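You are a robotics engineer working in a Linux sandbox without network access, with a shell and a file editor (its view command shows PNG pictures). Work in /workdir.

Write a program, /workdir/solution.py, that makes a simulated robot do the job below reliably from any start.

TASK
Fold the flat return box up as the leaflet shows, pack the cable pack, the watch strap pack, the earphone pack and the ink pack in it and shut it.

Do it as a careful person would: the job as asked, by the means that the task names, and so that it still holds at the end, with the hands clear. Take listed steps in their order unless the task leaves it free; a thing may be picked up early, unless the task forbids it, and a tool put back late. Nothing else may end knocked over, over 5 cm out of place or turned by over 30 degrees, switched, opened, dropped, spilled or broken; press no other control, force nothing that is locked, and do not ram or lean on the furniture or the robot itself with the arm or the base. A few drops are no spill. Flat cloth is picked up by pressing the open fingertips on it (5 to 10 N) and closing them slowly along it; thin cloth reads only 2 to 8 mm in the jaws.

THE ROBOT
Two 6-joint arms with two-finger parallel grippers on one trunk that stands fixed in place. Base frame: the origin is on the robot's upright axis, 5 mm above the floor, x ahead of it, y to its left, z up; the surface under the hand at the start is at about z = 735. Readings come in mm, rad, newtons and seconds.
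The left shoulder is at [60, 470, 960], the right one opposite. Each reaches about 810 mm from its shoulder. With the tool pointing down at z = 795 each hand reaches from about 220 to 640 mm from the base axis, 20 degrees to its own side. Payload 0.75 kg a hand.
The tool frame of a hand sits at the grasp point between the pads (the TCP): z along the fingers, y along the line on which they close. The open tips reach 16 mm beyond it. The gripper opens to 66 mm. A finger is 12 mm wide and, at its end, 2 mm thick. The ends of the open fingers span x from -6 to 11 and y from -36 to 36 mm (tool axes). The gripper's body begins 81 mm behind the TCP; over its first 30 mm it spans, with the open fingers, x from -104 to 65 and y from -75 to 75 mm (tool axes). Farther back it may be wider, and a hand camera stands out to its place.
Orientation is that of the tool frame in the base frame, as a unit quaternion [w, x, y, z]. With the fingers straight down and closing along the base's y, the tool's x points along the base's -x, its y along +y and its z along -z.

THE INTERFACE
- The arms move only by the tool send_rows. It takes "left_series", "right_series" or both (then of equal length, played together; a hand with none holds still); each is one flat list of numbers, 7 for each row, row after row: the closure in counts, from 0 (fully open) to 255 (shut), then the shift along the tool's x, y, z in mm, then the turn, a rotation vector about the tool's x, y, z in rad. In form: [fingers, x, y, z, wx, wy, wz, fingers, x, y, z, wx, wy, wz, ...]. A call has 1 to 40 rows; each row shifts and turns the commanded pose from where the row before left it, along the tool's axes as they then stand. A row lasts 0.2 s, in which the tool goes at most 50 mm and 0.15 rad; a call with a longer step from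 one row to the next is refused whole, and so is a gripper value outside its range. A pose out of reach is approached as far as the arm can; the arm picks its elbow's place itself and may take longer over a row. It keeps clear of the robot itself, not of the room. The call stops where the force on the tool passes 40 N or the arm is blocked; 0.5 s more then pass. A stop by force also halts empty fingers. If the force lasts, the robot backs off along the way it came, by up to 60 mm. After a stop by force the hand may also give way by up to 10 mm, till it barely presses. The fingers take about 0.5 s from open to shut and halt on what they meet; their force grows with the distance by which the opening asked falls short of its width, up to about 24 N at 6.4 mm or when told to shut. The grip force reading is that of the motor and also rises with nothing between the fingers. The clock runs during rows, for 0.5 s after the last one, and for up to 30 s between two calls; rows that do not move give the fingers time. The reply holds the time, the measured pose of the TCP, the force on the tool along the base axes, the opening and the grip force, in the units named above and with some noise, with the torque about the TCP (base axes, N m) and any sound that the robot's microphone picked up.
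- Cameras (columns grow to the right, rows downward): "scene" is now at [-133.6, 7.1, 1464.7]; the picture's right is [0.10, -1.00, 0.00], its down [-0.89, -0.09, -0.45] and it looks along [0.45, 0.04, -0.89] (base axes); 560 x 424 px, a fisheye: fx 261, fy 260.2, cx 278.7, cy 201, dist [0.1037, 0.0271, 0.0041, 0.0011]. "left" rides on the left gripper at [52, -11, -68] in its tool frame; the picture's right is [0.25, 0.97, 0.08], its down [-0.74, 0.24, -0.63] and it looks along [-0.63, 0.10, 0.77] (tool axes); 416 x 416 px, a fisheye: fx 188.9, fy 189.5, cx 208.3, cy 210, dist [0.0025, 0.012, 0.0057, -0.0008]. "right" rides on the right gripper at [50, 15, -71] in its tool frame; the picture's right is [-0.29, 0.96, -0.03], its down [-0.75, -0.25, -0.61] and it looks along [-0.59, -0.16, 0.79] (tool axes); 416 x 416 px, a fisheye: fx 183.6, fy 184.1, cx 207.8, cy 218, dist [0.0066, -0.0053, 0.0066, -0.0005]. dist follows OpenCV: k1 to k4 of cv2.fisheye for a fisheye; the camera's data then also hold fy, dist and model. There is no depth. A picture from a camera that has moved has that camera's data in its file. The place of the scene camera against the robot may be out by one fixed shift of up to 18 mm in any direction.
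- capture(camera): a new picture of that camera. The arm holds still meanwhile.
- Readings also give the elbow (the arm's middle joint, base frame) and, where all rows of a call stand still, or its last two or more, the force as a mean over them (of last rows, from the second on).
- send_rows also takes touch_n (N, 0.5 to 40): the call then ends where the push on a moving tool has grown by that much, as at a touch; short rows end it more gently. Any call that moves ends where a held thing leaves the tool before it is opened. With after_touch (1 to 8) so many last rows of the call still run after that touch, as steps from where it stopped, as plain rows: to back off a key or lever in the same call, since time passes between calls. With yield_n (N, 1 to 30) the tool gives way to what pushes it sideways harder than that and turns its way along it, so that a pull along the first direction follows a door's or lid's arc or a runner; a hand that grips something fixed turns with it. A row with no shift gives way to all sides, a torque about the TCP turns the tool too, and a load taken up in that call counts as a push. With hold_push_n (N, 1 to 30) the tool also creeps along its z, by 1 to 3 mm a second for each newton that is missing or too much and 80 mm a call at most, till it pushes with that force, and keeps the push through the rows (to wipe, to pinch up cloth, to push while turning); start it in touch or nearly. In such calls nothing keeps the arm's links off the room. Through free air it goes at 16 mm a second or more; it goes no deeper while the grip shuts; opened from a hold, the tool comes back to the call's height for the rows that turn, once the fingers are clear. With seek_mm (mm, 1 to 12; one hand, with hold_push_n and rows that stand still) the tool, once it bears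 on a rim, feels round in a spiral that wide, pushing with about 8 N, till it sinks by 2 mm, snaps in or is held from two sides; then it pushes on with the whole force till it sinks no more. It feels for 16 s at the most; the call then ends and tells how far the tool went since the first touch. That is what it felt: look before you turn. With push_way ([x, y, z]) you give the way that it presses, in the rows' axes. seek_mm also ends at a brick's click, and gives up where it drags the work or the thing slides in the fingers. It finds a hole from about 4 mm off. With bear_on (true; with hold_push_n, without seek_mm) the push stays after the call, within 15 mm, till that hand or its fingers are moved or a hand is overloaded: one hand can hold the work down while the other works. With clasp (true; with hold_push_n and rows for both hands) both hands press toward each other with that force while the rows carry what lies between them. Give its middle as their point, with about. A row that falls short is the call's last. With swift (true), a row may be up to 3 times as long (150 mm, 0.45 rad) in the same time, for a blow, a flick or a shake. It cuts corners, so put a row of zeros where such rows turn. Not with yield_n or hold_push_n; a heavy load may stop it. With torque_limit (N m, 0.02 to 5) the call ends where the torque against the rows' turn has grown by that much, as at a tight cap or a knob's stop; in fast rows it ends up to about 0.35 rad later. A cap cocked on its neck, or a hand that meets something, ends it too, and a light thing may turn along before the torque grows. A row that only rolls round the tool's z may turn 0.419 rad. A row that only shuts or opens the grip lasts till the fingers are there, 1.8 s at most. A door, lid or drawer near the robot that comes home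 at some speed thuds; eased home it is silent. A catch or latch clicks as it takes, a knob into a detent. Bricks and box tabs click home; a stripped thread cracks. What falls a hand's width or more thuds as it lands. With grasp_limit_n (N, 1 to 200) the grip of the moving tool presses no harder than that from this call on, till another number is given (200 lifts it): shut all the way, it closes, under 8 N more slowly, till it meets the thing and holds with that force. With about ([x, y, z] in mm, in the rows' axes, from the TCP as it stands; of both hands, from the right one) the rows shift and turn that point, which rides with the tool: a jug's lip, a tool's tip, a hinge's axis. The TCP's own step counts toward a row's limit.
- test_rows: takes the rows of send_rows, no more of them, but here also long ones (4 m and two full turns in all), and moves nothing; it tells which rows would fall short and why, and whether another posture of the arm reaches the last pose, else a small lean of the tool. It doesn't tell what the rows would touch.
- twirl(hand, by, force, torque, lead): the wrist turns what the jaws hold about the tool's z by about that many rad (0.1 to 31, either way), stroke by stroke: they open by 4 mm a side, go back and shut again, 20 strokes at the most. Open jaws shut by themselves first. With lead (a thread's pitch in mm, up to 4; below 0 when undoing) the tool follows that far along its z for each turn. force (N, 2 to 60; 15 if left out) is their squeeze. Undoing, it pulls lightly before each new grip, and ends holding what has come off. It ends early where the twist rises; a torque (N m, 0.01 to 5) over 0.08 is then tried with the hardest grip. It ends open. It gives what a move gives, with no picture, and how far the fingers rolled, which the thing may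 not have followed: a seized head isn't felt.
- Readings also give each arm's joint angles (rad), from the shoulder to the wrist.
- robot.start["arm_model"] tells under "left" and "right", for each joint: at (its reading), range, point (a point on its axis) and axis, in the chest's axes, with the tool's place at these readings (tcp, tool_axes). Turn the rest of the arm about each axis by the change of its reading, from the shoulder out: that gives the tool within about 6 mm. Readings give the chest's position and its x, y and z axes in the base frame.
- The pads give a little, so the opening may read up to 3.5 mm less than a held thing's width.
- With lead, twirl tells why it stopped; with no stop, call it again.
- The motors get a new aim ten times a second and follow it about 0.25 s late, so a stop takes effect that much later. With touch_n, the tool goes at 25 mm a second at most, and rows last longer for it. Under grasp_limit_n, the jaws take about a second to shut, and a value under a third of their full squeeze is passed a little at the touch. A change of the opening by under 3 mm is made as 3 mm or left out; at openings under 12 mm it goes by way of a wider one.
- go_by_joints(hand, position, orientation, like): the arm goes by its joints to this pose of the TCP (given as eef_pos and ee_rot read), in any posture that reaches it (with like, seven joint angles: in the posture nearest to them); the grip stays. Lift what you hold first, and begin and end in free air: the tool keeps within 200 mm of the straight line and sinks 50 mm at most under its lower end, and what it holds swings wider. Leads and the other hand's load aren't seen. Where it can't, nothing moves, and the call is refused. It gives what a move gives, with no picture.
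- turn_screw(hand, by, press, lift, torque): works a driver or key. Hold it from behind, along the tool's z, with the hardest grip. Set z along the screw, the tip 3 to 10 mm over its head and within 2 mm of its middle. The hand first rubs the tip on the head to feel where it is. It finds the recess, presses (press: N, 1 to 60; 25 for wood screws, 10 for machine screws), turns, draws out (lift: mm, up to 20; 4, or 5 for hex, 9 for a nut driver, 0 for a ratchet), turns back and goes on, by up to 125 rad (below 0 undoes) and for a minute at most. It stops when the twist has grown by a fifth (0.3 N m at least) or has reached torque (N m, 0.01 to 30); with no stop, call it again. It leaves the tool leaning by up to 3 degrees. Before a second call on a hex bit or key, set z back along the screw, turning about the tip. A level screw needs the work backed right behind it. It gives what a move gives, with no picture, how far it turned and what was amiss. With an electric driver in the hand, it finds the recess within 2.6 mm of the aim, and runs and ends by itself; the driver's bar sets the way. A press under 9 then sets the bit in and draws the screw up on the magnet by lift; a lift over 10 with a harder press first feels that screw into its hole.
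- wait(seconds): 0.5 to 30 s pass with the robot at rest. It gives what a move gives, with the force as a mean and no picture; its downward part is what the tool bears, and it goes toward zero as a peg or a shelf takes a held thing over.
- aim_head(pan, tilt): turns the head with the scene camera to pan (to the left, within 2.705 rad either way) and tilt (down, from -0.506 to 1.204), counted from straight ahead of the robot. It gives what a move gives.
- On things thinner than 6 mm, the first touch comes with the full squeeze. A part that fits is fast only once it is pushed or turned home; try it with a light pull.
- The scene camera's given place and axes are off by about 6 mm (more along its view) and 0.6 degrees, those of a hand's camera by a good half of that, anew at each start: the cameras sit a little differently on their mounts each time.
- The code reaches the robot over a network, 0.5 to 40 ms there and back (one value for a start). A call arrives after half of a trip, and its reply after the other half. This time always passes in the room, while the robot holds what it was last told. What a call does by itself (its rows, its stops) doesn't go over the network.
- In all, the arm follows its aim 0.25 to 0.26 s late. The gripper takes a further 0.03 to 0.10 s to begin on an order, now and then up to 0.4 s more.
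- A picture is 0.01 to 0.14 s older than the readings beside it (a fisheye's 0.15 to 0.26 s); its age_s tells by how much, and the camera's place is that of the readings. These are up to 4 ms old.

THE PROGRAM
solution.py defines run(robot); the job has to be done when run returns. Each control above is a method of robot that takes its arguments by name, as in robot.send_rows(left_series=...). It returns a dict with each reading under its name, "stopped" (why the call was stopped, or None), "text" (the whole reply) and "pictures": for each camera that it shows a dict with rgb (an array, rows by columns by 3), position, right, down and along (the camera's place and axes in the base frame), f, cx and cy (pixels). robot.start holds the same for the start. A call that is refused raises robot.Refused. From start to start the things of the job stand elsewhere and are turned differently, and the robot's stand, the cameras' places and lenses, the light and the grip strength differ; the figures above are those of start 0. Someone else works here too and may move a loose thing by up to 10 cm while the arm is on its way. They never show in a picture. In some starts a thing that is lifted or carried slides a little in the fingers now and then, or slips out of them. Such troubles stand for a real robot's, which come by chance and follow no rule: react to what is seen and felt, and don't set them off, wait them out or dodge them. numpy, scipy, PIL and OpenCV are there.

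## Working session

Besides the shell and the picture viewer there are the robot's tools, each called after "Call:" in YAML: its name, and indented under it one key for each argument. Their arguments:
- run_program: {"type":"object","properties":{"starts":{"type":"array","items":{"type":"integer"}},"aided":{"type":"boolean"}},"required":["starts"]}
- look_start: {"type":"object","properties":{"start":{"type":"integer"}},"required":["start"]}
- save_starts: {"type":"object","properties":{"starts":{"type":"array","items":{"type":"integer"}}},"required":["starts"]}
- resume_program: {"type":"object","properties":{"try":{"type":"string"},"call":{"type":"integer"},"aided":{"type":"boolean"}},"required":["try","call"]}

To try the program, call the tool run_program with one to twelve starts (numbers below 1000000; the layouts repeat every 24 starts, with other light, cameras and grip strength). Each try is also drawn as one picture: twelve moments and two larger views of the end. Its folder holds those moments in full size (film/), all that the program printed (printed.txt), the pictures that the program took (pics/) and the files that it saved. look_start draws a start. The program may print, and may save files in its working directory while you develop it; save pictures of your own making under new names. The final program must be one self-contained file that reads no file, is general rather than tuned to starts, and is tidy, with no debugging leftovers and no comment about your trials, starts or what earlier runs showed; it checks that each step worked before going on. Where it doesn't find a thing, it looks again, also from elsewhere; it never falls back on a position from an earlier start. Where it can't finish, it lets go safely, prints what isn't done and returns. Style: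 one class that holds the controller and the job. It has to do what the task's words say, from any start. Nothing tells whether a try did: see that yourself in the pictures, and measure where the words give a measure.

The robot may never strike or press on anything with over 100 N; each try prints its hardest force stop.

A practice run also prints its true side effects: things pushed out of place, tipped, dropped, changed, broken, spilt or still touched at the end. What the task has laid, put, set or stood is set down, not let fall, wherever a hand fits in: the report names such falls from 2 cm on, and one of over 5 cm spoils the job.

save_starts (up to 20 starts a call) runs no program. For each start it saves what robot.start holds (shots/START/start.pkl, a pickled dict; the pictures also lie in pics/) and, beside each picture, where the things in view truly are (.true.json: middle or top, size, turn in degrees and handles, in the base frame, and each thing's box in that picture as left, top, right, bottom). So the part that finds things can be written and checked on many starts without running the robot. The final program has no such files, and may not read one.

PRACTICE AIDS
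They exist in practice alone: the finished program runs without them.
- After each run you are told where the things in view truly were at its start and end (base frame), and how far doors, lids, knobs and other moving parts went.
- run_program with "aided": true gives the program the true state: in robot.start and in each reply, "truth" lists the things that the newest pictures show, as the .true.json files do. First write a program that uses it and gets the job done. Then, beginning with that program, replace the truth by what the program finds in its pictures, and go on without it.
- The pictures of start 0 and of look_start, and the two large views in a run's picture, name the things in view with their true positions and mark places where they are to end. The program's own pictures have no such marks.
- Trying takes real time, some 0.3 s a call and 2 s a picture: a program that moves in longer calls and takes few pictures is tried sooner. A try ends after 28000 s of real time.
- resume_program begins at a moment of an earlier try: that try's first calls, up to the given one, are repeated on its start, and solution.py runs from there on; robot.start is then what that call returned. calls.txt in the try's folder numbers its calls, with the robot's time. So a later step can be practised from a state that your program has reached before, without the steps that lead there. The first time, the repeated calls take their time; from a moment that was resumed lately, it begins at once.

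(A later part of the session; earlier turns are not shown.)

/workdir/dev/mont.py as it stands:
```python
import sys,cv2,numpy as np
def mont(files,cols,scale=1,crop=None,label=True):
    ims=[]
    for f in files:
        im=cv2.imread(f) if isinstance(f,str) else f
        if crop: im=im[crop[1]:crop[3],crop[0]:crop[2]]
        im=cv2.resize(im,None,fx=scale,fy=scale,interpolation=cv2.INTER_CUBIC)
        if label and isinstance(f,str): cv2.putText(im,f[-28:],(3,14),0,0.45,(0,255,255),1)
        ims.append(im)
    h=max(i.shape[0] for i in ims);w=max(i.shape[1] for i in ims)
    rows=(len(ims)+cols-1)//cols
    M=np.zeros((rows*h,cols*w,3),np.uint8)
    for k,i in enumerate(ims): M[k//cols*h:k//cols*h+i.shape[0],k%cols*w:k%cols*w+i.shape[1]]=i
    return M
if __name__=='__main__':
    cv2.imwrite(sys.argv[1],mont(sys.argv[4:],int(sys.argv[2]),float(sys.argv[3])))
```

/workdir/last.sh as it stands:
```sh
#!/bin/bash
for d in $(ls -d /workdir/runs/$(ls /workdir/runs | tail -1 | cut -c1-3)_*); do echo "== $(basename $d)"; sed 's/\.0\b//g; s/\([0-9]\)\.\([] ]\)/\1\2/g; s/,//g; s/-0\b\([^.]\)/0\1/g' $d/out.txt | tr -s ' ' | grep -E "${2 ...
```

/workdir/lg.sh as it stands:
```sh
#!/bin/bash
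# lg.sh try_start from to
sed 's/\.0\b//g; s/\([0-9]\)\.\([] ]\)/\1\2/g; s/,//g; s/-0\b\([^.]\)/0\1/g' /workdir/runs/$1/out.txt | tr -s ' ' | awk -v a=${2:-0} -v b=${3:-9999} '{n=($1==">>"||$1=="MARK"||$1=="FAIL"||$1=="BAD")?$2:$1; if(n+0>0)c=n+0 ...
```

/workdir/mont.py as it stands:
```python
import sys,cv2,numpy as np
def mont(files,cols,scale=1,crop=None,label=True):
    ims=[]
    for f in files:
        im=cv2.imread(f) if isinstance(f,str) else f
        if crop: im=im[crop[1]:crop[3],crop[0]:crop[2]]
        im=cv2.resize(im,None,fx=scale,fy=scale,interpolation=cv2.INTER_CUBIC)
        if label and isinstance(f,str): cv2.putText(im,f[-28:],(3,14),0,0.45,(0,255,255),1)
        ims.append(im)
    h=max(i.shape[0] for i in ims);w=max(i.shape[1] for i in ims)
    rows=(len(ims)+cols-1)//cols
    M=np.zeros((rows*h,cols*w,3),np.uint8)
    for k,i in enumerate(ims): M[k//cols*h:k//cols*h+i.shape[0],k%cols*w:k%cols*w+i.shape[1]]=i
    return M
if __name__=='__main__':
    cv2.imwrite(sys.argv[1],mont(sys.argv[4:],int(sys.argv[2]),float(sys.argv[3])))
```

View /tmp/a.jpg

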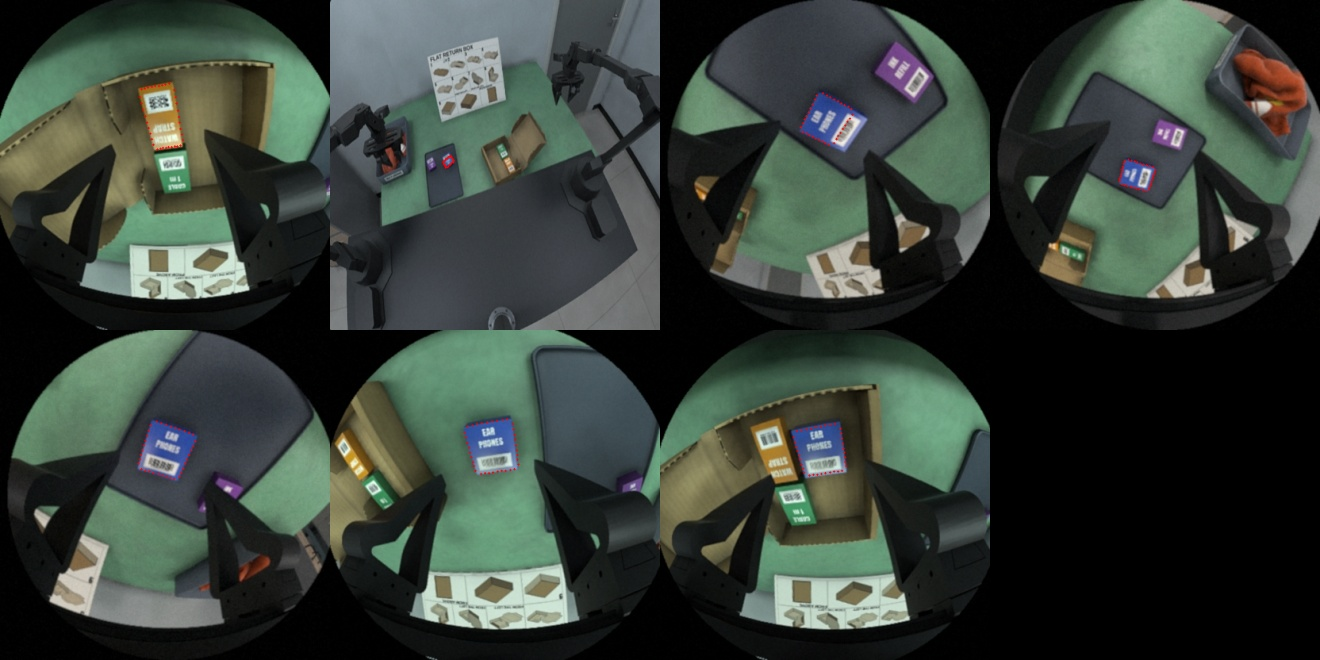

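Call:
run_program:
  starts: [33,34,35,36,37,38,39,40]
  aided: true

```text
start 33: the program ran to its end; ended at 680 s after 328 calls; force stops 2, the hardest at 47 N; side effects: flat box lid is still touched; picture: runs/113_start33/film.png
truly, at the start (base frame, mm): flat return box middle [369.0, -105.0, 738.0], turned -104.0 degrees; cable pack middle [306.0, 94.0, 749.0], turned -79.0 degrees; flat return box inside top [371.0, -106.0, 739.0], turned -104.0 degrees; watch strap pack middle [308.0, 174.0, 749.0], turned 147.0 degrees; earphone pack middle [417.0, 98.0, 750.0], turned -119.0 degrees; ink pack middle [388.0, 170.0, 750.0], turned 52.0 degrees; goods tray middle [352.0, 139.0, 742.0], turned 89.0 degrees; flat return box front wall middle [280.0, -83.0, 738.0], turned to -0.0 degrees (shut 90.0, open 0.0); flat return box wall top middle [255.0, -77.0, 738.0], turned to -0.0 degrees (shut 90.0, open 0.0); flat return box inner wall middle [230.0, -71.0, 738.0], turned to 0.0 degrees (shut 90.0, open 0.0); flat return box left front ear middle [304.0, 23.0, 738.0], turned to -0.0 degrees (shut 90.0, open 0.0); flat return box right front ear middle [252.0, -189.0, 738.0], turned to -0.0 degrees (shut 90.0, open 0.0); flat return box left side middle [396.0, 1.0, 738.0], turned to 0.0 degrees (shut 90.0, open 0.0); flat return box right side middle [343.0, -211.0, 738.0], turned to 0.0 degrees (shut 90.0, open 0.0); flat return box back wall middle [458.0, -127.0, 738.0], turned to -0.0 degrees (shut 90.0, open 0.0); flat return box left back ear middle [484.0, -22.0, 738.0], turned to 0.0 degrees (shut 90.0, open 0.0)
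truly, at the end (base frame, mm): flat return box middle [366.0, -297.0, 738.0], turned 8.0 degrees; cable pack middle [306.0, 99.0, 749.0], turned -80.0 degrees; flat return box inside top [365.0, -296.0, 739.0], turned 8.0 degrees; watch strap pack middle [309.0, 179.0, 749.0], turned 146.0 degrees; earphone pack middle [416.0, 101.0, 750.0], turned -120.0 degrees; ink pack middle [389.0, 174.0, 750.0], turned 51.0 degrees; flat return box lid middle [339.0, -121.0, 738.0], turned to 0.1 degrees (shut 90.0, open 0.0); flat return box back wall middle [352.0, -207.0, 738.0], turned to -0.1 degrees (shut 90.0, open 0.0); flat return box inner wall middle [378.0, -380.0, 786.0], turned to 70.5 degrees (shut 90.0, open 0.0); flat return box left lid wing middle [241.0, -133.0, 738.0], turned to 0.3 degrees (shut 90.0, open 0.0); flat return box left back ear middle [264.0, -220.0, 760.0], turned to -2.6 degrees (shut 90.0, open 0.0); flat return box left front ear middle [316.0, -372.0, 762.0], turned to 88.5 degrees (shut 90.0, open 0.0); flat return box wall top middle [381.0, -398.0, 772.0], turned to 37.3 degrees (shut 90.0, open 0.0); flat return box lid flap middle [327.0, -40.0, 738.0], turned to 0.4 degrees (shut 90.0, open 0.0); flat return box front wall middle [378.0, -382.0, 753.0], turned to 43.6 degrees (shut 90.0, open 0.0); flat return box right lid wing middle [437.0, -104.0, 738.0], turned to 0.1 degrees (shut 90.0, open 0.0)
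truly, parts that move: flat return box front wall turns from 90 (shut) to 0 (open) degrees: -0 at the start, -0.1 to 90.6 on the way, 43.6 at the end; flat return box wall top turns from 90 (shut) to 0 (open) degrees: -0 at the start, -2.7 to 65.5 on the way, 37.3 at the end; flat return box inner wall turns from 90 (shut) to 0 (open) degrees: 0 at the start, -0.1 to 126.4 on the way, 70.5 at the end; flat return box left front ear turns from 90 (shut) to 0 (open) degrees: -0 at the start, -14.9 to 152.2 on the way, 88.5 at the end; flat return box right front ear turns from 90 (shut) to 0 (open) degrees: -0 at the start, -27.9 to 153.3 on the way, 88.4 at the end; flat return box left side turns from 90 (shut) to 0 (open) degrees: 0 at the start, 0 to 143.3 on the way, 85.5 at the end; flat return box right side turns from 90 (shut) to 0 (open) degrees: 0 at the start, 0 to 146.5 on the way, 87.5 at the end; flat return box back wall turns from 90 (shut) to 0 (open) degrees: -0 at the start, -1.3 to 4.1 on the way, -0.1 at the end

start 34: the program ran to its end; ended at 1212 s after 579 calls; force stops 0; side effects: none; picture: runs/113_start34/film.png
truly, at the start (base frame, mm): flat return box middle [336.0, -281.0, 734.0], turned -57.0 degrees; cable pack middle [353.0, 91.0, 745.0], turned 114.0 degrees; flat return box inside top [337.0, -280.0, 736.0], turned -57.0 degrees; watch strap pack middle [392.0, 7.0, 746.0], turned 148.0 degrees; earphone pack middle [290.0, 37.0, 746.0], turned -76.0 degrees; ink pack middle [322.0, -28.0, 746.0], turned -178.0 degrees; flat return box right side middle [395.0, -373.0, 734.0], turned to 0.0 degrees (shut 90.0, open 0.0); flat return box back wall middle [413.0, -231.0, 734.0], turned to -0.0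 degrees (shut 90.0, open 0.0); flat return box right back ear middle [471.0, -323.0, 734.0], turned to 0.0 degrees (shut 90.0, open 0.0); flat return box front wall middle [258.0, -331.0, 734.0], turned to -0.0 degrees (shut 90.0, open 0.0); flat return box right front ear middle [315.0, -424.0, 734.0], turned to -0.0 degrees (shut 90.0, open 0.0); flat return box wall top middle [237.0, -345.0, 734.0], turned to -0.0 degrees (shut 90.0, open 0.0); flat return box left side middle [277.0, -189.0, 734.0], turned to 0.0 degrees (shut 90.0, open 0.0); flat return box lid middle [486.0, -185.0, 734.0], turned to 0.0 degrees (shut 90.0, open 0.0); flat return box left back ear middle [353.0, -140.0, 734.0], turned to 0.0 degrees (shut 90.0, open 0.0); flat return box right lid wing middle [541.0, -266.0, 734.0], turned to 0.0 degrees (shut 90.0, open 0.0)
truly, at the end (base frame, mm): flat return box middle [320.0, -197.0, 734.0], turned -175.0 degrees; cable pack middle [360.0, -225.0, 744.0], turned 96.0 degrees; flat return box inside top [321.0, -198.0, 736.0], turned -175.0 degrees; watch strap pack middle [289.0, -235.0, 745.0], turned -85.0 degrees; earphone pack middle [289.0, -191.0, 745.0], turned -83.0 degrees; ink pack middle [347.0, -171.0, 746.0], turned -85.0 degrees; flat return box back wall middle [327.0, -267.0, 757.0], turned to 87.2 degrees (shut 90.0, open 0.0); flat return box right back ear middle [266.0, -268.0, 756.0], turned to 89.4 degrees (shut 90.0, open 0.0); flat return box left back ear middle [388.0, -257.0, 757.0], turned to 89.4 degrees (shut 90.0, open 0.0); flat return box lid middle [321.0, -204.0, 779.0], turned to 92.6 degrees (shut 90.0, open 0.0); goods tray middle [342.0, 32.0, 739.0], turned -67.0 degrees; flat return box right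 lid wing middle [241.0, -209.0, 763.0], turned to 94.9 degrees (shut 90.0, open 0.0); flat return box left lid wing middle [402.0, -193.0, 763.0], turned to 93.2 degrees (shut 90.0, open 0.0); flat return box right side middle [234.0, -205.0, 757.0], turned to 90.3 degrees (shut 90.0, open 0.0); flat return box left side middle [407.0, -189.0, 757.0], turned to 89.6 degrees (shut 90.0, open 0.0); red t-shirt middle [607.0, 239.0, 769.0], its own corners (two of the hem, then the upper outer ends) [[539.0, 244.0, 738.0], [601.0, 239.0, 738.0], [644.0, 150.0, 742.0], [549.0, 300.0, 738.0]], the middle of its top edge [710.0, 218.0, 738.0], 18% lying open
truly, parts that move: flat return box right side turns from 90 (shut) to 0 (open) degrees: 0 at the start, 0 to 145.2 on the way, 90.3 at the end; flat return box back wall turns from 90 (shut) to 0 (open) degrees: -0 at the start, -1.3 to 90.6 on the way, 87.2 at the end; flat return box right back ear turns from 90 (shut) to 0 (open) degrees: 0 at the start, -20.9 to 152.8 on the way, 89.4 at the end; flat return box front wall turns from 90 (shut) to 0 (open) degrees: -0 at the start, -0.1 to 90.6 on the way, 89.4 at the end; flat return box right front ear turns from 90 (shut) to 0 (open) degrees: -0 at the start, -20.5 to 152.6 on the way, 89.6 at the end; flat return box wall top turns from 90 (shut) to 0 (open) degrees: -0 at the start, -0.8 to 92.5 on the way, 91 at the end; flat return box left side turns from 90 (shut) to 0 (open) degrees: 0 at the start, 0 to 142 on the way, 89.6 at the end; flat return box lid turns from 90 (shut) to 0 (open) degrees: 0 at the start, -1 to 94 on the way, 92.6 at the end

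start 35: the program ran to its end; ended at 137 s after 72 calls; force stops 1, the hardest at 40 N; side effects: goods tray was pushed out of place; flat box flap is still touched; picture: runs/113_start35/film.png
truly, at the start (base frame, mm): flat return box middle [479.0, -306.0, 748.0], turned 177.0 degrees; cable pack middle [332.0, 94.0, 759.0], turned -20.0 degrees; flat return box inside top [479.0, -308.0, 749.0], turned 177.0 degrees; watch strap pack middle [416.0, 81.0, 758.0], turned -173.0 degrees; earphone pack middle [422.0, -19.0, 759.0], turned -144.0 degrees; ink pack middle [342.0, -33.0, 760.0], turned 140.0 degrees; goods tray middle [373.0, 42.0, 752.0], turned 5.0 degrees; flat return box right back ear middle [364.0, -390.0, 748.0], turned to 0.0 degrees (shut 90.0, open 0.0); flat return box right side middle [370.0, -299.0, 748.0], turned to 0.0 degrees (shut 90.0, open 0.0); flat return box back wall middle [473.0, -397.0, 748.0], turned to -0.0 degrees (shut 90.0, open 0.0); flat return box right lid wing middle [369.0, -481.0, 748.0], turned to 0.0 degrees (shut 90.0, open 0.0); flat return box right front ear middle [376.0, -205.0, 748.0], turned to -0.0 degrees (shut 90.0, open 0.0); flat return box lid middle [468.0, -484.0, 748.0], turned to 0.0 degrees (shut 90.0, open 0.0); flat return box front wall middle [484.0, -214.0, 748.0], turned to -0.0 degrees (shut 90.0, open 0.0); flat return box wall top middle [486.0, -188.0, 748.0], turned to -0.0 degrees (shut 90.0, open 0.0); flat return box left back ear middle [582.0, -403.0, 748.0], turned to 0.0 degrees (shut 90.0, open 0.0)
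truly, at the end (base frame, mm): flat return box middle [430.0, -594.0, 765.0], turned 76.0 degrees; cable pack middle [326.0, 215.0, 759.0], turned -21.0 degrees; flat return box inside top [429.0, -594.0, 767.0], turned 76.0 degrees; watch strap pack middle [410.0, 202.0, 758.0], turned -173.0 degrees; earphone pack middle [415.0, 102.0, 759.0], turned -145.0 degrees; ink pack middle [335.0, 88.0, 760.0], turned 140.0 degrees; flat return box right lid wing middle [285.0, -454.0, 806.0], turned to -0.1 degrees (shut 90.0, open 0.0); flat return box right back ear middle [370.0, -468.0, 786.0], turned to 0.1 degrees (shut 90.0, open 0.0); flat return box lid middle [263.0, -551.0, 806.0], turned to 9.9 degrees (shut 90.0, open 0.0); flat return box lid flap middle [189.0, -532.0, 835.0], turned to 1.4 degrees (shut 90.0, open 0.0); flat return box back wall middle [342.0, -571.0, 779.0], turned to 2.5 degrees (shut 90.0, open 0.0); flat return box right side middle [458.0, -490.0, 773.0], turned to 22.1 degrees (shut 90.0, open 0.0); goods tray middle [367.0, 163.0, 752.0], turned 4.0 degrees; flat return box left lid wing middle [236.0, -646.0, 808.0], turned to 0.0 degrees (shut 90.0, open 0.0); flat return box left back ear middle [316.0, -677.0, 779.0], turned to 0.0 degrees (shut 90.0, open 0.0); flat return box right front ear middle [548.0, -514.0, 760.0], turned to 1.4 degrees (shut 90.0, open 0.0)
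truly, parts that move: flat return box right back ear turns from 90 (shut) to 0 (open) degrees: 0 at the start, 0 to 0.1 on the way, 0.1 at the end; flat return box right side turns from 90 (shut) to 0 (open) degrees: 0 at the start, 0 to 52 on the way, 22.1 at the end; flat return box back wall turns from 90 (shut) to 0 (open) degrees: -0 at the start, -2.1 to 2.5 on the way, 2.5 at the end; flat return box right lid wing turns from 90 (shut) to 0 (open) degrees: 0 at the start, -0.1 to 0.6 on the way, -0.1 at the end; flat return box right front ear turns from 90 (shut) to 0 (open) degrees: -0 at the start, -0 to 1.4 on the way, 1.4 at the end; flat return box lid turns from 90 (shut) to 0 (open) degrees: 0 at the start, -2.1 to 9.9 on the way, 9.9 at the end; flat return box front wall turns from 90 (shut) to 0 (open) degrees: -0 at the start, -0 to 2.1 on the way, 2.1 at the end; flat return box wall top turns from 90 (shut) to 0 (open) degrees: -0 at the start, -0 to -0 on the way, -0 at the end

start 36: the program ran to its end; ended at 1158 s after 552 calls; force stops 0; side effects: none; picture: runs/113_start36/film.png
truly, at the start (base frame, mm): flat return box middle [344.0, -212.0, 739.0], turned 178.0 degrees; cable pack middle [387.0, 178.0, 751.0], turned 19.0 degrees; flat return box inside top [344.0, -214.0, 740.0], turned 178.0 degrees; watch strap pack middle [409.0, 99.0, 750.0], turned 111.0 degrees; earphone pack middle [281.0, 157.0, 752.0], turned 93.0 degrees; ink pack middle [289.0, 90.0, 750.0], turned 150.0 degrees; goods tray middle [335.0, 132.0, 743.0], turned -81.0 degrees; flat return box front wall middle [348.0, -121.0, 739.0], turned to -0.0 degrees (shut 90.0, open 0.0); flat return box wall top middle [349.0,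 -95.0, 739.0], turned to -0.0 degrees (shut 90.0, open 0.0); flat return box right front ear middle [239.0, -114.0, 739.0], turned to -0.0 degrees (shut 90.0, open 0.0); flat return box right side middle [235.0, -209.0, 739.0], turned to 0.0 degrees (shut 90.0, open 0.0); flat return box inner wall middle [349.0, -69.0, 739.0], turned to 0.0 degrees (shut 90.0, open 0.0); flat return box left front ear middle [457.0, -122.0, 739.0], turned to -0.0 degrees (shut 90.0, open 0.0); flat return box back wall middle [341.0, -304.0, 739.0], turned to -0.0 degrees (shut 90.0, open 0.0); flat return box left side middle [453.0, -216.0, 739.0], turned to 0.0 degrees (shut 90.0, open 0.0); flat return box right back ear middle [232.0, -300.0, 739.0], turned to 0.0 degrees (shut 90.0, open 0.0)
truly, at the end (base frame, mm): flat return box middle [321.0, -153.0, 739.0], turned -170.0 degrees; cable pack middle [361.0, -172.0, 750.0], turned 100.0 degrees; flat return box inside top [321.0, -155.0, 740.0], turned -170.0 degrees; watch strap pack middle [290.0, -182.0, 749.0], turned 98.0 degrees; ink pack middle [346.0, -127.0, 749.0], turned -80.0 degrees; goods tray middle [330.0, 138.0, 743.0], turned -81.0 degrees; flat return box back wall middle [333.0, -222.0, 762.0], turned to 87.3 degrees (shut 90.0, open 0.0); flat return box right back ear middle [272.0, -229.0, 762.0], turned to 89.4 degrees (shut 90.0, open 0.0); flat return box left back ear middle [393.0, -208.0, 762.0], turned to 89.4 degrees (shut 90.0, open 0.0); red t-shirt middle [603.0, 343.0, 774.0], its own corners (two of the hem, then the upper outer ends) [[536.0, 351.0, 743.0], [596.0, 343.0, 743.0], [635.0, 252.0, 746.0], [548.0, 406.0, 742.0]], the middle of its top edge [705.0, 317.0, 743.0], 18%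 lying open; flat return box lid middle [322.0, -160.0, 783.0], turned to 93.7 degrees (shut 90.0, open 0.0); flat return box right lid wing middle [243.0, -171.0, 766.0], turned to 96.2 degrees (shut 90.0, open 0.0); returns basket middle [611.0, 334.0, 770.0], turned -91.0 degrees; flat return box right side middle [236.0, -168.0, 762.0], turned to 89.5 degrees (shut 90.0, open 0.0); flat return box left lid wing middle [402.0, -144.0, 766.0], turned to 94.0 degrees (shut 90.0, open 0.0); flat return box left side middle [406.0, -138.0, 762.0], turned to 89.5 degrees (shut 90.0, open 0.0)
truly, parts that move: flat return box front wall turns from 90 (shut) to 0 (open) degrees: -0 at the start, -0.1 to 90.7 on the way, 89.4 at the end; flat return box wall top turns from 90 (shut) to 0 (open) degrees: -0 at the start, -3 to 86.1 on the way, 84.6 at the end; flat return box right front ear turns from 90 (shut) to 0 (open) degrees: -0 at the start, -19.1 to 154.1 on the way, 89.6 at the end; flat return box right side turns from 90 (shut) to 0 (open) degrees: 0 at the start, 0 to 144.7 on the way, 89.5 at the end; flat return box inner wall turns from 90 (shut) to 0 (open) degrees: 0 at the start, 0 to 124.7 on the way, 94.5 at the end; flat return box left front ear turns from 90 (shut) to 0 (open) degrees: -0 at the start, -12.1 to 152.9 on the way, 89.6 at the end; flat return box back wall turns from 90 (shut) to 0 (open) degrees: -0 at the start, -0.9 to 90.6 on the way, 87.3 at the end; flat return box left side turns from 90 (shut) to 0 (open) degrees: 0 at the start, 0 to 142 on the way, 89.5 at the end

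start 37: the program ran to its end; ended at 1344 s after 622 calls; force stops 1, the hardest at 46 N; side effects: none; picture: runs/113_start37/film.png
truly, at the start (base frame, mm): flat return box middle [371.0, -246.0, 739.0], turned -159.0 degrees; cable pack middle [409.0, 113.0, 750.0], turned 127.0 degrees; flat return box inside top [372.0, -247.0, 740.0], turned -159.0 degrees; watch strap pack middle [423.0, 23.0, 750.0], turned 12.0 degrees; earphone pack middle [312.0, 121.0, 750.0], turned -93.0 degrees; ink pack middle [324.0, 24.0, 751.0], turned -60.0 degrees; goods tray middle [369.0, 62.0, 743.0], turned -86.0 degrees; flat return box back wall middle [405.0, -331.0, 739.0], turned to -0.0 degrees (shut 90.0, open 0.0); flat return box right side middle [270.0, -285.0, 739.0], turned to 0.0 degrees (shut 90.0, open 0.0); flat return box front wall middle [338.0, -160.0, 739.0], turned to -0.0 degrees (shut 90.0, open 0.0); flat return box right back ear middle [303.0, -370.0, 739.0], turned to 0.0 degrees (shut 90.0, open 0.0); flat return box left side middle [473.0, -206.0, 739.0], turned to 0.0 degrees (shut 90.0, open 0.0); flat return box wall top middle [329.0, -136.0, 739.0], turned to -0.0 degrees (shut 90.0, open 0.0); flat return box right front ear middle [236.0, -198.0, 739.0], turned to -0.0 degrees (shut 90.0, open 0.0); flat return box left back ear middle [506.0, -291.0, 739.0], turned to 0.0 degrees (shut 90.0, open 0.0); flat return box inner wall middle [319.0, -112.0, 739.0], turned to 0.0 degrees (shut 90.0, open 0.0)
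truly, at the end (base frame, mm): flat return box middle [324.0, -141.0, 739.0], turned -172.0 degrees; flat return box inside top [325.0, -143.0, 740.0], turned -172.0 degrees; ink pack middle [349.0, -113.0, 749.0], turned -81.0 degrees; goods tray middle [368.0, 62.0, 743.0], turned -87.0 degrees; flat return box back wall middle [335.0, -211.0, 761.0], turned to 87.2 degrees (shut 90.0, open 0.0); flat return box lid middle [325.0, -149.0, 784.0], turned to 92.7 degrees (shut 90.0, open 0.0); red t-shirt middle [614.0, 334.0, 774.0], its own corners (two of the hem, then the upper outer ends) [[546.0, 332.0, 743.0], [608.0, 333.0, 743.0], [659.0, 249.0, 743.0], [550.0, 389.0, 742.0]], the middle of its top edge [719.0, 323.0, 743.0], 19% lying open; flat return box right lid wing middle [245.0, -158.0, 767.0], turned to 95.0 degrees (shut 90.0, open 0.0); flat return box right side middle [239.0, -154.0, 761.0], turned to 90.0 degrees (shut 90.0, open 0.0); flat return box wall top middle [315.0, -76.0, 784.0], turned to 92.4 degrees (shut 90.0, open 0.0); returns basket middle [624.0, 327.0, 771.0], turned -83.0 degrees; flat return box front wall middle [314.0, -73.0, 761.0], turned to 89.4 degrees (shut 90.0, open 0.0); flat return box left side middle [410.0, -129.0, 761.0], turned to 89.7 degrees (shut 90.0, open 0.0); flat return box inner wall middle [315.0, -80.0, 761.0], turned to 86.7 degrees (shut 90.0, open 0.0); flat return box lid flap middle [316.0, -84.0, 766.0], turned to 86.8 degrees (shut 90.0, open 0.0)
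truly, parts that move: flat return box back wall turns from 90 (shut) to 0 (open) degrees: -0 at the start, -2.5 to 90.6 on the way, 87.2 at the end; flat return box right side turns from 90 (shut) to 0 (open) degrees: 0 at the start, 0 to 146.6 on the way, 90 at the end; flat return box front wall turns from 90 (shut) to 0 (open) degrees: -0 at the start, -0 to 90.6 on the way, 89.4 at the end; flat return box right back ear turns from 90 (shut) to 0 (open) degrees: 0 at the start, -27.9 to 153.2 on the way, 89.4 at the end; flat return box left side turns from 90 (shut) to 0 (open) degrees: 0 at the start, 0 to 140.2 on the way, 89.7 at the end; flat return box wall top turns from 90 (shut) to 0 (open) degrees: -0 at the start, -2.8 to 94 on the way, 92.4 at the end; flat return box right front ear turns from 90 (shut) to 0 (open) degrees: -0 at the start, -27.9 to 153.7 on the way, 89.6 at the end; flat return box left back ear turns from 90 (shut) to 0 (open) degrees: 0 at the start, -9.4 to 153.1 on the way, 89.4 at the end

start 38: the program ran to its end; ended at 1285 s after 614 calls; force stops 0; side effects: goods tray was pushed out of place; picture: runs/113_start38/film.png
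truly, at the start (base frame, mm): flat return box middle [364.0, -229.0, 738.0], turned -98.0 degrees; cable pack middle [422.0, 74.0, 750.0], turned -147.0 degrees; flat return box inside top [365.0, -229.0, 739.0], turned -98.0 degrees; watch strap pack middle [429.0, 170.0, 748.0], turned 34.0 degrees; earphone pack middle [325.0, 82.0, 750.0], turned 2.0 degrees; ink pack middle [356.0, 170.0, 750.0], turned -15.0 degrees; goods tray middle [390.0, 128.0, 742.0], turned -104.0 degrees; flat return box left side middle [380.0, -121.0, 738.0], turned to 0.0 degrees (shut 90.0, open 0.0); flat return box back wall middle [455.0, -242.0, 738.0], turned to -0.0 degrees (shut 90.0, open 0.0); flat return box left back ear middle [470.0, -134.0, 738.0], turned to 0.0 degrees (shut 90.0, open 0.0); flat return box front wall middle [273.0, -215.0, 738.0], turned to -0.0 degrees (shut 90.0, open 0.0); flat return box left front ear middle [286.0, -107.0, 738.0], turned to -0.0 degrees (shut 90.0, open 0.0); flat return box wall top middle [247.0, -211.0, 738.0], turned to -0.0 degrees (shut 90.0, open 0.0); flat return box inner wall middle [222.0, -208.0, 738.0], turned to 0.0 degrees (shut 90.0, open 0.0); flat return box right side middle [348.0, -337.0, 738.0], turned to 0.0 degrees (shut 90.0, open 0.0); flat return box right back ear middle [438.0, -350.0, 738.0], turned to 0.0 degrees (shut 90.0, open 0.0)
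truly, at the end (base frame, mm): flat return box middle [324.0, -150.0, 738.0], turned -171.0 degrees; cable pack middle [366.0, -172.0, 748.0], turned -80.0 degrees; flat return box inside top [324.0, -152.0, 739.0], turned -171.0 degrees; watch strap pack middle [293.0, -188.0, 747.0], turned 101.0 degrees; ink pack middle [352.0, -123.0, 749.0], turned 100.0 degrees; goods tray middle [327.0, 163.0, 742.0], turned -102.0 degrees; flat return box back wall middle [336.0, -220.0, 760.0], turned to 87.2 degrees (shut 90.0, open 0.0); flat return box right back ear middle [274.0, -225.0, 760.0], turned to 89.4 degrees (shut 90.0, open 0.0); flat return box left back ear middle [395.0, -206.0, 760.0], turned to 89.3 degrees (shut 90.0, open 0.0); flat return box lid middle [325.0, -157.0, 783.0], turned to 92.6 degrees (shut 90.0, open 0.0); flat return box right lid wing middle [246.0, -167.0, 766.0], turned to 96.0 degrees (shut 90.0, open 0.0); flat return box right side middle [239.0, -164.0, 760.0], turned to 89.5 degrees (shut 90.0, open 0.0); flat return box left lid wing middle [405.0, -141.0, 766.0], turned to 91.7 degrees (shut 90.0, open 0.0); flat return box left side middle [410.0, -136.0, 760.0], turned to 89.4 degrees (shut 90.0, open 0.0); flat return box wall top middle [314.0, -85.0, 783.0], turned to 88.7 degrees (shut 90.0, open 0.0); flat return box front wall middle [313.0, -82.0, 760.0], turned to 89.3 degrees (shut 90.0, open 0.0)
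truly, parts that move: flat return box left side turns from 90 (shut) to 0 (open) degrees: 0 at the start, 0 to 141.3 on the way, 89.4 at the end; flat return box back wall turns from 90 (shut) to 0 (open) degrees: -0 at the start, -2.8 to 90.6 on the way, 87.2 at the end; flat return box left back ear turns from 90 (shut) to 0 (open) degrees: 0 at the start, -10.8 to 152 on the way, 89.3 at the end; flat return box front wall turns from 90 (shut) to 0 (open) degrees: -0 at the start, -0.1 to 90.6 on the way, 89.3 at the end; flat return box left front ear turns from 90 (shut) to 0 (open) degrees: -0 at the start, -10.5 to 160.2 on the way, 89.6 at the end; flat return box wall top turns from 90 (shut) to 0 (open) degrees: -0 at the start, -2.6 to 90.3 on the way, 88.7 at the end; flat return box inner wall turns from 90 (shut) to 0 (open) degrees: 0 at the start, -0.2 to 124.7 on the way, 90.3 at the end; flat return box right side turns from 90 (shut) to 0 (open) degrees: 0 at the start, 0 to 142.5 on the way, 89.5 at the end

start 39: the program ran to its end; ended at 187 s after 94 calls; force stops 1, the hardest at 40 N; side effects: goods tray was pushed out of place; picture: runs/113_start39/film.png
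truly, at the start (base frame, mm): flat return box middle [514.0, -287.0, 733.0], turned 164.0 degrees; cable pack middle [388.0, 28.0, 744.0], turned -94.0 degrees; flat return box inside top [514.0, -289.0, 734.0], turned 164.0 degrees; watch strap pack middle [411.0, -47.0, 744.0], turned 36.0 degrees; earphone pack middle [528.0, -51.0, 744.0], turned -101.0 degrees; ink pack middle [496.0, 40.0, 745.0], turned -151.0 degrees; flat return box back wall middle [488.0, -375.0, 733.0], turned to -0.0 degrees (shut 90.0, open 0.0); flat return box right back ear middle [384.0, -343.0, 733.0], turned to 0.0 degrees (shut 90.0, open 0.0); flat return box right side middle [409.0, -256.0, 733.0], turned to 0.0 degrees (shut 90.0, open 0.0); flat return box lid middle [463.0, -458.0, 733.0], turned to 0.0 degrees (shut 90.0, open 0.0); goods tray middle [468.0, -9.0, 737.0], turned 96.0 degrees; flat return box right lid wing middle [368.0, -433.0, 733.0], turned to 0.0 degrees (shut 90.0, open 0.0); flat return box left back ear middle [593.0, -405.0, 733.0], turned to 0.0 degrees (shut 90.0, open 0.0); flat return box left side middle [619.0, -318.0, 733.0], turned to 0.0 degrees (shut 90.0, open 0.0); flat return box left lid wing middle [557.0, -489.0, 733.0], turned to 0.0 degrees (shut 90.0, open 0.0); flat return box front wall middle [540.0, -199.0, 733.0], turned to -0.0 degrees (shut 90.0, open 0.0)
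truly, at the end (base frame, mm): flat return box middle [595.0, -316.0, 733.0], turned 159.0 degrees; cable pack middle [249.0, 169.0, 744.0], turned -92.0 degrees; flat return box inside top [594.0, -317.0, 734.0], turned 159.0 degrees; watch strap pack middle [271.0, 94.0, 744.0], turned 36.0 degrees; earphone pack middle [389.0, 89.0, 744.0], turned -102.0 degrees; ink pack middle [357.0, 181.0, 745.0], turned -151.0 degrees; flat return box back wall middle [561.0, -401.0, 733.0], turned to -0.0 degrees (shut 90.0, open 0.0); flat return box right side middle [507.0, -281.0, 754.0], turned to 69.9 degrees (shut 90.0, open 0.0); flat return box left side middle [696.0, -355.0, 733.0], turned to 0.1 degrees (shut 90.0, open 0.0); flat return box right back ear middle [473.0, -366.0, 754.0], turned to -1.0 degrees (shut 90.0, open 0.0); flat return box left back ear middle [663.0, -440.0, 733.0], turned to 0.1 degrees (shut 90.0, open 0.0); flat return box front wall middle [628.0, -230.0, 733.0], turned to 0.0 degrees (shut 90.0, open 0.0); flat return box lid middle [530.0, -482.0, 733.0], turned to 0.0 degrees (shut 90.0, open 0.0); flat return box wall top middle [637.0, -206.0, 733.0], turned to -0.0 degrees (shut 90.0, open 0.0); flat return box right front ear middle [541.0, -193.0, 754.0], turned to -0.9 degrees (shut 90.0, open 0.0); flat return box left front ear middle [730.0, -267.0, 733.0], turned to 0.0 degrees (shut 90.0, open 0.0)
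truly, parts that move: flat return box back wall turns from 90 (shut) to 0 (open) degrees: -0 at the start, -0 to -0 on the way, -0 at the end; flat return box right back ear turns from 90 (shut) to 0 (open) degrees: 0 at the start, -1 to 0 on the way, -1 at the end; flat return box right side turns from 90 (shut) to 0 (open) degrees: 0 at the start, 0 to 129.8 on the way, 69.9 at the end; flat return box lid turns from 90 (shut) to 0 (open) degrees: 0 at the start, 0 to 0 on the way, 0 at the end; flat return box right lid wing turns from 90 (shut) to 0 (open) degrees: 0 at the start, 0 to 0 on the way, 0 at the end; flat return box left back ear turns from 90 (shut) to 0 (open) degrees: 0 at the start, 0 to 0.1 on the way, 0.1 at the end; flat return box left side turns from 90 (shut) to 0 (open) degrees: 0 at the start, 0 to 0.1 on the way, 0.1 at the end; flat return box left lid wing turns from 90 (shut) to 0 (open) degrees: 0 at the start, 0 to 0 on the way, 0 at the end

start 40: the program ran to its end; ended at 1161 s after 555 calls; force stops 3, the hardest at 46 N; side effects: none; picture: runs/113_start40/film.png
truly, at the start (base frame, mm): flat return box middle [325.0, -155.0, 741.0], turned -66.0 degrees; cable pack middle [446.0, 210.0, 752.0], turned 65.0 degrees; flat return box inside top [327.0, -154.0, 743.0], turned -66.0 degrees; watch strap pack middle [439.0, 134.0, 753.0], turned 157.0 degrees; earphone pack middle [327.0, 240.0, 753.0], turned -124.0 degrees; ink pack middle [314.0, 148.0, 753.0], turned -179.0 degrees; flat return box left side middle [281.0, -55.0, 741.0], turned to 0.0 degrees (shut 90.0, open 0.0); flat return box left back ear middle [365.0, -18.0, 741.0], turned to 0.0 degrees (shut 90.0, open 0.0);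 flat return box back wall middle [409.0, -118.0, 741.0], turned to -0.0 degrees (shut 90.0, open 0.0); flat return box left lid wing middle [452.0, 8.0, 741.0], turned to 0.0 degrees (shut 90.0, open 0.0); flat return box lid middle [489.0, -84.0, 741.0], turned to -0.0 degrees (shut 90.0, open 0.0); flat return box left front ear middle [195.0, -92.0, 741.0], turned to -0.0 degrees (shut 90.0, open 0.0); flat return box front wall middle [241.0, -191.0, 741.0], turned to -0.0 degrees (shut 90.0, open 0.0); flat return box wall top middle [217.0, -202.0, 741.0], turned to -0.0 degrees (shut 90.0, open 0.0); flat return box right back ear middle [452.0, -218.0, 741.0], turned to 0.0 degrees (shut 90.0, open 0.0); flat return box right side middle [369.0, -255.0, 741.0], turned to 0.0 degrees (shut 90.0, open 0.0)
truly, at the end (base frame, mm): flat return box middle [331.0, -145.0, 741.0], turned -171.0 degrees; cable pack middle [371.0, -171.0, 751.0], turned 100.0 degrees; flat return box inside top [332.0, -147.0, 743.0], turned -171.0 degrees; watch strap pack middle [300.0, -179.0, 752.0], turned -82.0 degrees; earphone pack middle [304.0, -130.0, 752.0], turned -81.0 degrees; ink pack middle [360.0, -118.0, 752.0], turned -81.0 degrees; flat return box lid flap middle [342.0, -214.0, 909.0], turned to 66.7 degrees (shut 90.0, open 0.0); flat return box right lid wing middle [265.0, -232.0, 841.0], turned to 101.3 degrees (shut 90.0, open 0.0); flat return box lid middle [346.0, -236.0, 840.0], turned to 44.4 degrees (shut 90.0, open 0.0); flat return box left lid wing middle [423.0, -207.0, 841.0], turned to 93.2 degrees (shut 90.0, open 0.0); flat return box right back ear middle [281.0, -220.0, 764.0], turned to 89.2 degrees (shut 90.0, open 0.0); flat return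 box back wall middle [344.0, -228.0, 759.0], turned to 50.6 degrees (shut 90.0, open 0.0); goods tray middle [378.0, 179.0, 746.0], turned -94.0 degrees; flat return box right side middle [246.0, -159.0, 764.0], turned to 90.4 degrees (shut 90.0, open 0.0); flat return box left back ear middle [402.0, -201.0, 764.0], turned to 89.5 degrees (shut 90.0, open 0.0); flat return box wall top middle [321.0, -80.0, 787.0], turned to 80.0 degrees (shut 90.0, open 0.0)
truly, parts that move: flat return box left side turns from 90 (shut) to 0 (open) degrees: 0 at the start, 0 to 141.9 on the way, 89.4 at the end; flat return box left back ear turns from 90 (shut) to 0 (open) degrees: 0 at the start, -12.2 to 153.1 on the way, 89.5 at the end; flat return box back wall turns from 90 (shut) to 0 (open) degrees: -0 at the start, -1 to 90.7 on the way, 50.6 at the end; flat return box left lid wing turns from 90 (shut) to 0 (open) degrees: 0 at the start, 0 to 168 on the way, 93.2 at the end; flat return box lid turns from 90 (shut) to 0 (open) degrees: -0 at the start, -5.2 to 80.3 on the way, 44.4 at the end; flat return box left front ear turns from 90 (shut) to 0 (open) degrees: -0 at the start, -11.9 to 153.1 on the way, 89.6 at the end; flat return box front wall turns from 90 (shut) to 0 (open) degrees: -0 at the start, -0.2 to 90.6 on the way, 89.5 at the end; flat return box wall top turns from 90 (shut) to 0 (open) degrees: -0 at the start, -3.3 to 87.3 on the way, 80 at the end
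```

```bash
cd /workdir; ./last.sh 60 'finish|FAIL|BAD|>>|:' | grep -v 'LEFT$\|click click' | cut -c1-200
```

```text
== 113_start33
left side: it slipped from the fingers
left side: it slipped from the fingers
 >> 249 send stopped in row 6 (left hand): the force on the tool passed its limit at 40 N (the readings are from after the stop)
front wall: a hand ran into something
 >> 323 send stopped in row 5 (right hand): the force on the tool passed its limit at 47 N (the readings are from after the stop)
front wall: a hand ran into something
FAIL 328 RuntimeError("the front wall doesn't stay folded") [('steps' 77) ('fold_front' 1164) ('bend' 912) ('require' 253)]
== 113_start34
left side: it slipped from the fingers
ink pack: it isn't in the fingers
MARK 579 finish 1212
TIGHT {('left' 2 'park'): 0.034}
== 113_start35
 >> 58 send stopped in row 18 (right hand): the force on the tool passed its limit at 40 N (the readings are from after the stop)
right side: a hand ran into something
 BAD 62 survey 6/191
 BAD 64 survey 55/195
 BAD 66 survey 58/140
 >> 67 send the right upper arm leant on something up to 19 N
 BAD 68 survey 63/268
 BAD 70 survey 2/188
 BAD 72 survey 222/146
FAIL 72 RuntimeError("the box isn't to be made out") [('fold_sides' 1055) ('fold_side' 1031) ('bend' 911) ('survey' 63) ('survey' 836)]
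== 113_start36
MARK 552 finish 1157
== 113_start37
left side: it slipped from the fingers
 >> 566 send stopped in row 1 (right hand): the force on the tool passed its limit at 46 N (the readings are from after the stop)
lid: a hand ran into something
MARK 622 finish 1343
== 113_start38
left side: it slipped from the fingers
 BAD 255 survey 103/34
cable pack: it slipped from the fingers
watch strap pack: it slipped from the fingers
FAIL 614 RuntimeError("the tray can't be moved") [('steps' 77) ('finish' 1442) ('put_tray_back' 1280) ('move_tray' 1248) ('require' 253)]
TIGHT {('left' 1 'hold_down'): 0.025}
== 113_start39
 >> 74 send stopped in row 23 (right hand): the force on the tool passed its limit at 40 N (the readings are from after the stop)
right side: a hand ran into something
right side: the right arm doesn't reach there
right side: the right arm doesn't reach there
FAIL 94 RuntimeError("the right side doesn't stay folded") [('steps' 77) ('fold_sides' 1055) ('fold_side' 1034) ('bend' 912) ('require' 253)]
TIGHT {('right' 1 'let_go'): -0.025 ('right' 1 'overlook'): -0.025 ('right' 1 'crimp'): -0.035}
== 113_start40
 >> 514 send stopped in row 1 (right hand): the force on the tool passed its limit at 41 N (the readings are from after the stop)
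lid: a hand ran into something
 >> 532 send stopped in row 1 (right hand): the force on the tool passed its limit at 42 N (the readings are from after the stop)
lid: a hand ran into something
 >> 550 send stopped in row 1 (right hand): the force on the tool passed its limit at 46 N (the readings are from after the stop)
lid: a hand ran into something
FAIL 555 RuntimeError("the lid doesn't stay folded") [('steps' 77) ('shut' 1428) ('bend' 912) ('require' 253)]
```

```bash
cd /workdir && ./lg.sh 113_start35 50 66 | cut -c1-110; sed -n '53,62p' runs/113_start35/calls.txt | tr '\n' ';'; echo; ./lg.sh 113_start39 55 82 | cut -c1-110;  sed -n '71,78p' runs/113_start39/calls.txt | tr '\n' ';'; echo; ./lg.sh 113_start33 200 | cut -c1-120; ls runs/113_start35/film runs/113_start39/film | tr '\n' ' '
```

```text
51 87s [ 481 -305 -183] e 0 0 0 200/0
MARK 51 prepare 87
 >> 58 send stopped in row 18 (right hand): the force on the tool passed its limit at 40 N (the readings are f
right side: a hand ran into something
 BAD 62 survey 6/191
 BAD 64 survey 55/195
 BAD 66 survey 58/140
53 93.4 s send_rows;54 94.1 s send_rows;55 96.5 s send_rows;56 97.5 s send_rows;57 103.6 s send_rows;58 108.1 s send_rows;59 109.0 s send_rows;60 111.0 s send_rows;61 114.3 s send_rows;62 114.4 s capture;
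63 116s [ 530 -290 -197] e 0 -1 0 206/0 rs=20(20)
 >> 66 send stopped in row 18 (right hand): LEFT
70 130s [ 532 -291 -197] e 0 -1 0 205/1 rs=37(40)
 >> 74 send stopped in row 23 (right hand): the force on the tool passed its limit at 40 N (the readings are f
right side: a hand ran into something
78 148s [ 567 -300 -199] e 0 -1 0 183/10 rs=69(70)
71 134.7 s send_rows;72 135.4 s send_rows;73 136.2 s send_rows;74 141.9 s send_rows;75 142.8 s send_rows;76 144.8 s send_rows;77 148.0 s send_rows;78 148.0 s capture;
205 455s [ 366 -309 10] e -1 1 0 180/0 fw=38 iw=13(14) lbe=-10(-2)
217 477s [ 367 -309 10] e -1 -1 0 174/8 fw=37 iw=41(39) lbe=-10(-2)
232 512s [ 343 -197 -95] e -1 1 0 252/0 lbe=-9(-2)
 >> 249 send stopped in row 6 (left hand): the force on the tool passed its limit at 40 N (the readings are from after t
front wall: a hand ran into something
253 538s [ 341 -146 -88] e -1 1 0 175/13 fw=53(52) wt=38(36) iw=67(71) lbe=-9(-2)
262 560s [ 365 -307 9] e -1 0 0 194/6 lbe=-9(-2)
269 575s [ 365 -306 9] e -1 1 0 151/8 lbe=-9(-2)
284 609s [ 346 -196 -95] e -2 -1 0 239/1 lbe=-9(-2)
304 634s [ 331 -195 -96] e -3 1 0 143/26 fw=45(52) wt=84(37) iw=95(71) lbe=-9(-3)
312 652s [ 366 -303 9] e -1 2 0 136/36 fw=45(52) wt=84(37) iw=95(70) lbe=-9(-3)
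319 667s [ 366 -305 8] e -1 0 0 127/19 fw=45(52) wt=84(37) iw=95(70) lbe=-9(-3)
 >> 323 send stopped in row 5 (right hand): the force on the tool passed its limit at 47 N (the readings are from after 
front wall: a hand ran into something
328 679s [ 366 -301 9] e -2 1 0 156/7 fw=43(44) wt=38(37) iw=69(70) lbe=-9(-3)
FAIL 328 RuntimeError("the front wall doesn't stay folded") [('steps' 77) ('fold_front' 1164) ('bend' 912) ('require' 25
TIGHT None
runs/113_start35/film: 00_0s.png 01_18s.png 02_28s.png 03_44s.png 04_56s.png 05_64s.png 06_70s.png 07_83s.png 08_104s.png 09_118s.png 10_127s.png 11_137s.png  runs/113_start39/film: 00_0s.png 01_21s.png 02_35s.png 03_51s.png 04_66s.png 05_67s.png 06_82s.png 07_96s.png 08_112s.png 09_135s.png 10_152s.png 11_187s.png 
```

```bash
cd /workdir && python mont.py /tmp/a.jpg 3 .8 runs/113_start35/film/08_104s.png runs/113_start35/pics/*062*.png runs/113_start35/film/09_118s.png 2>&1 | tail -1; ls runs/113_start35/pics | tail -14 | tr '\n' ' '; python mont.py /tmp/a.jpg 3 .7 runs/113_start35/film/08_104s.png runs/113_start35/p0062_right.jpg runs/113_start35/film/09_118s.png
```

```text
063_right.json 063_right.png 077_right.json 077_right.png 080_scene.json 080_scene.png 082_right.json 082_right.png 085_scene.json 085_scene.png 087_right.json 087_right.png 090_scene.json 090_scene.png 
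```

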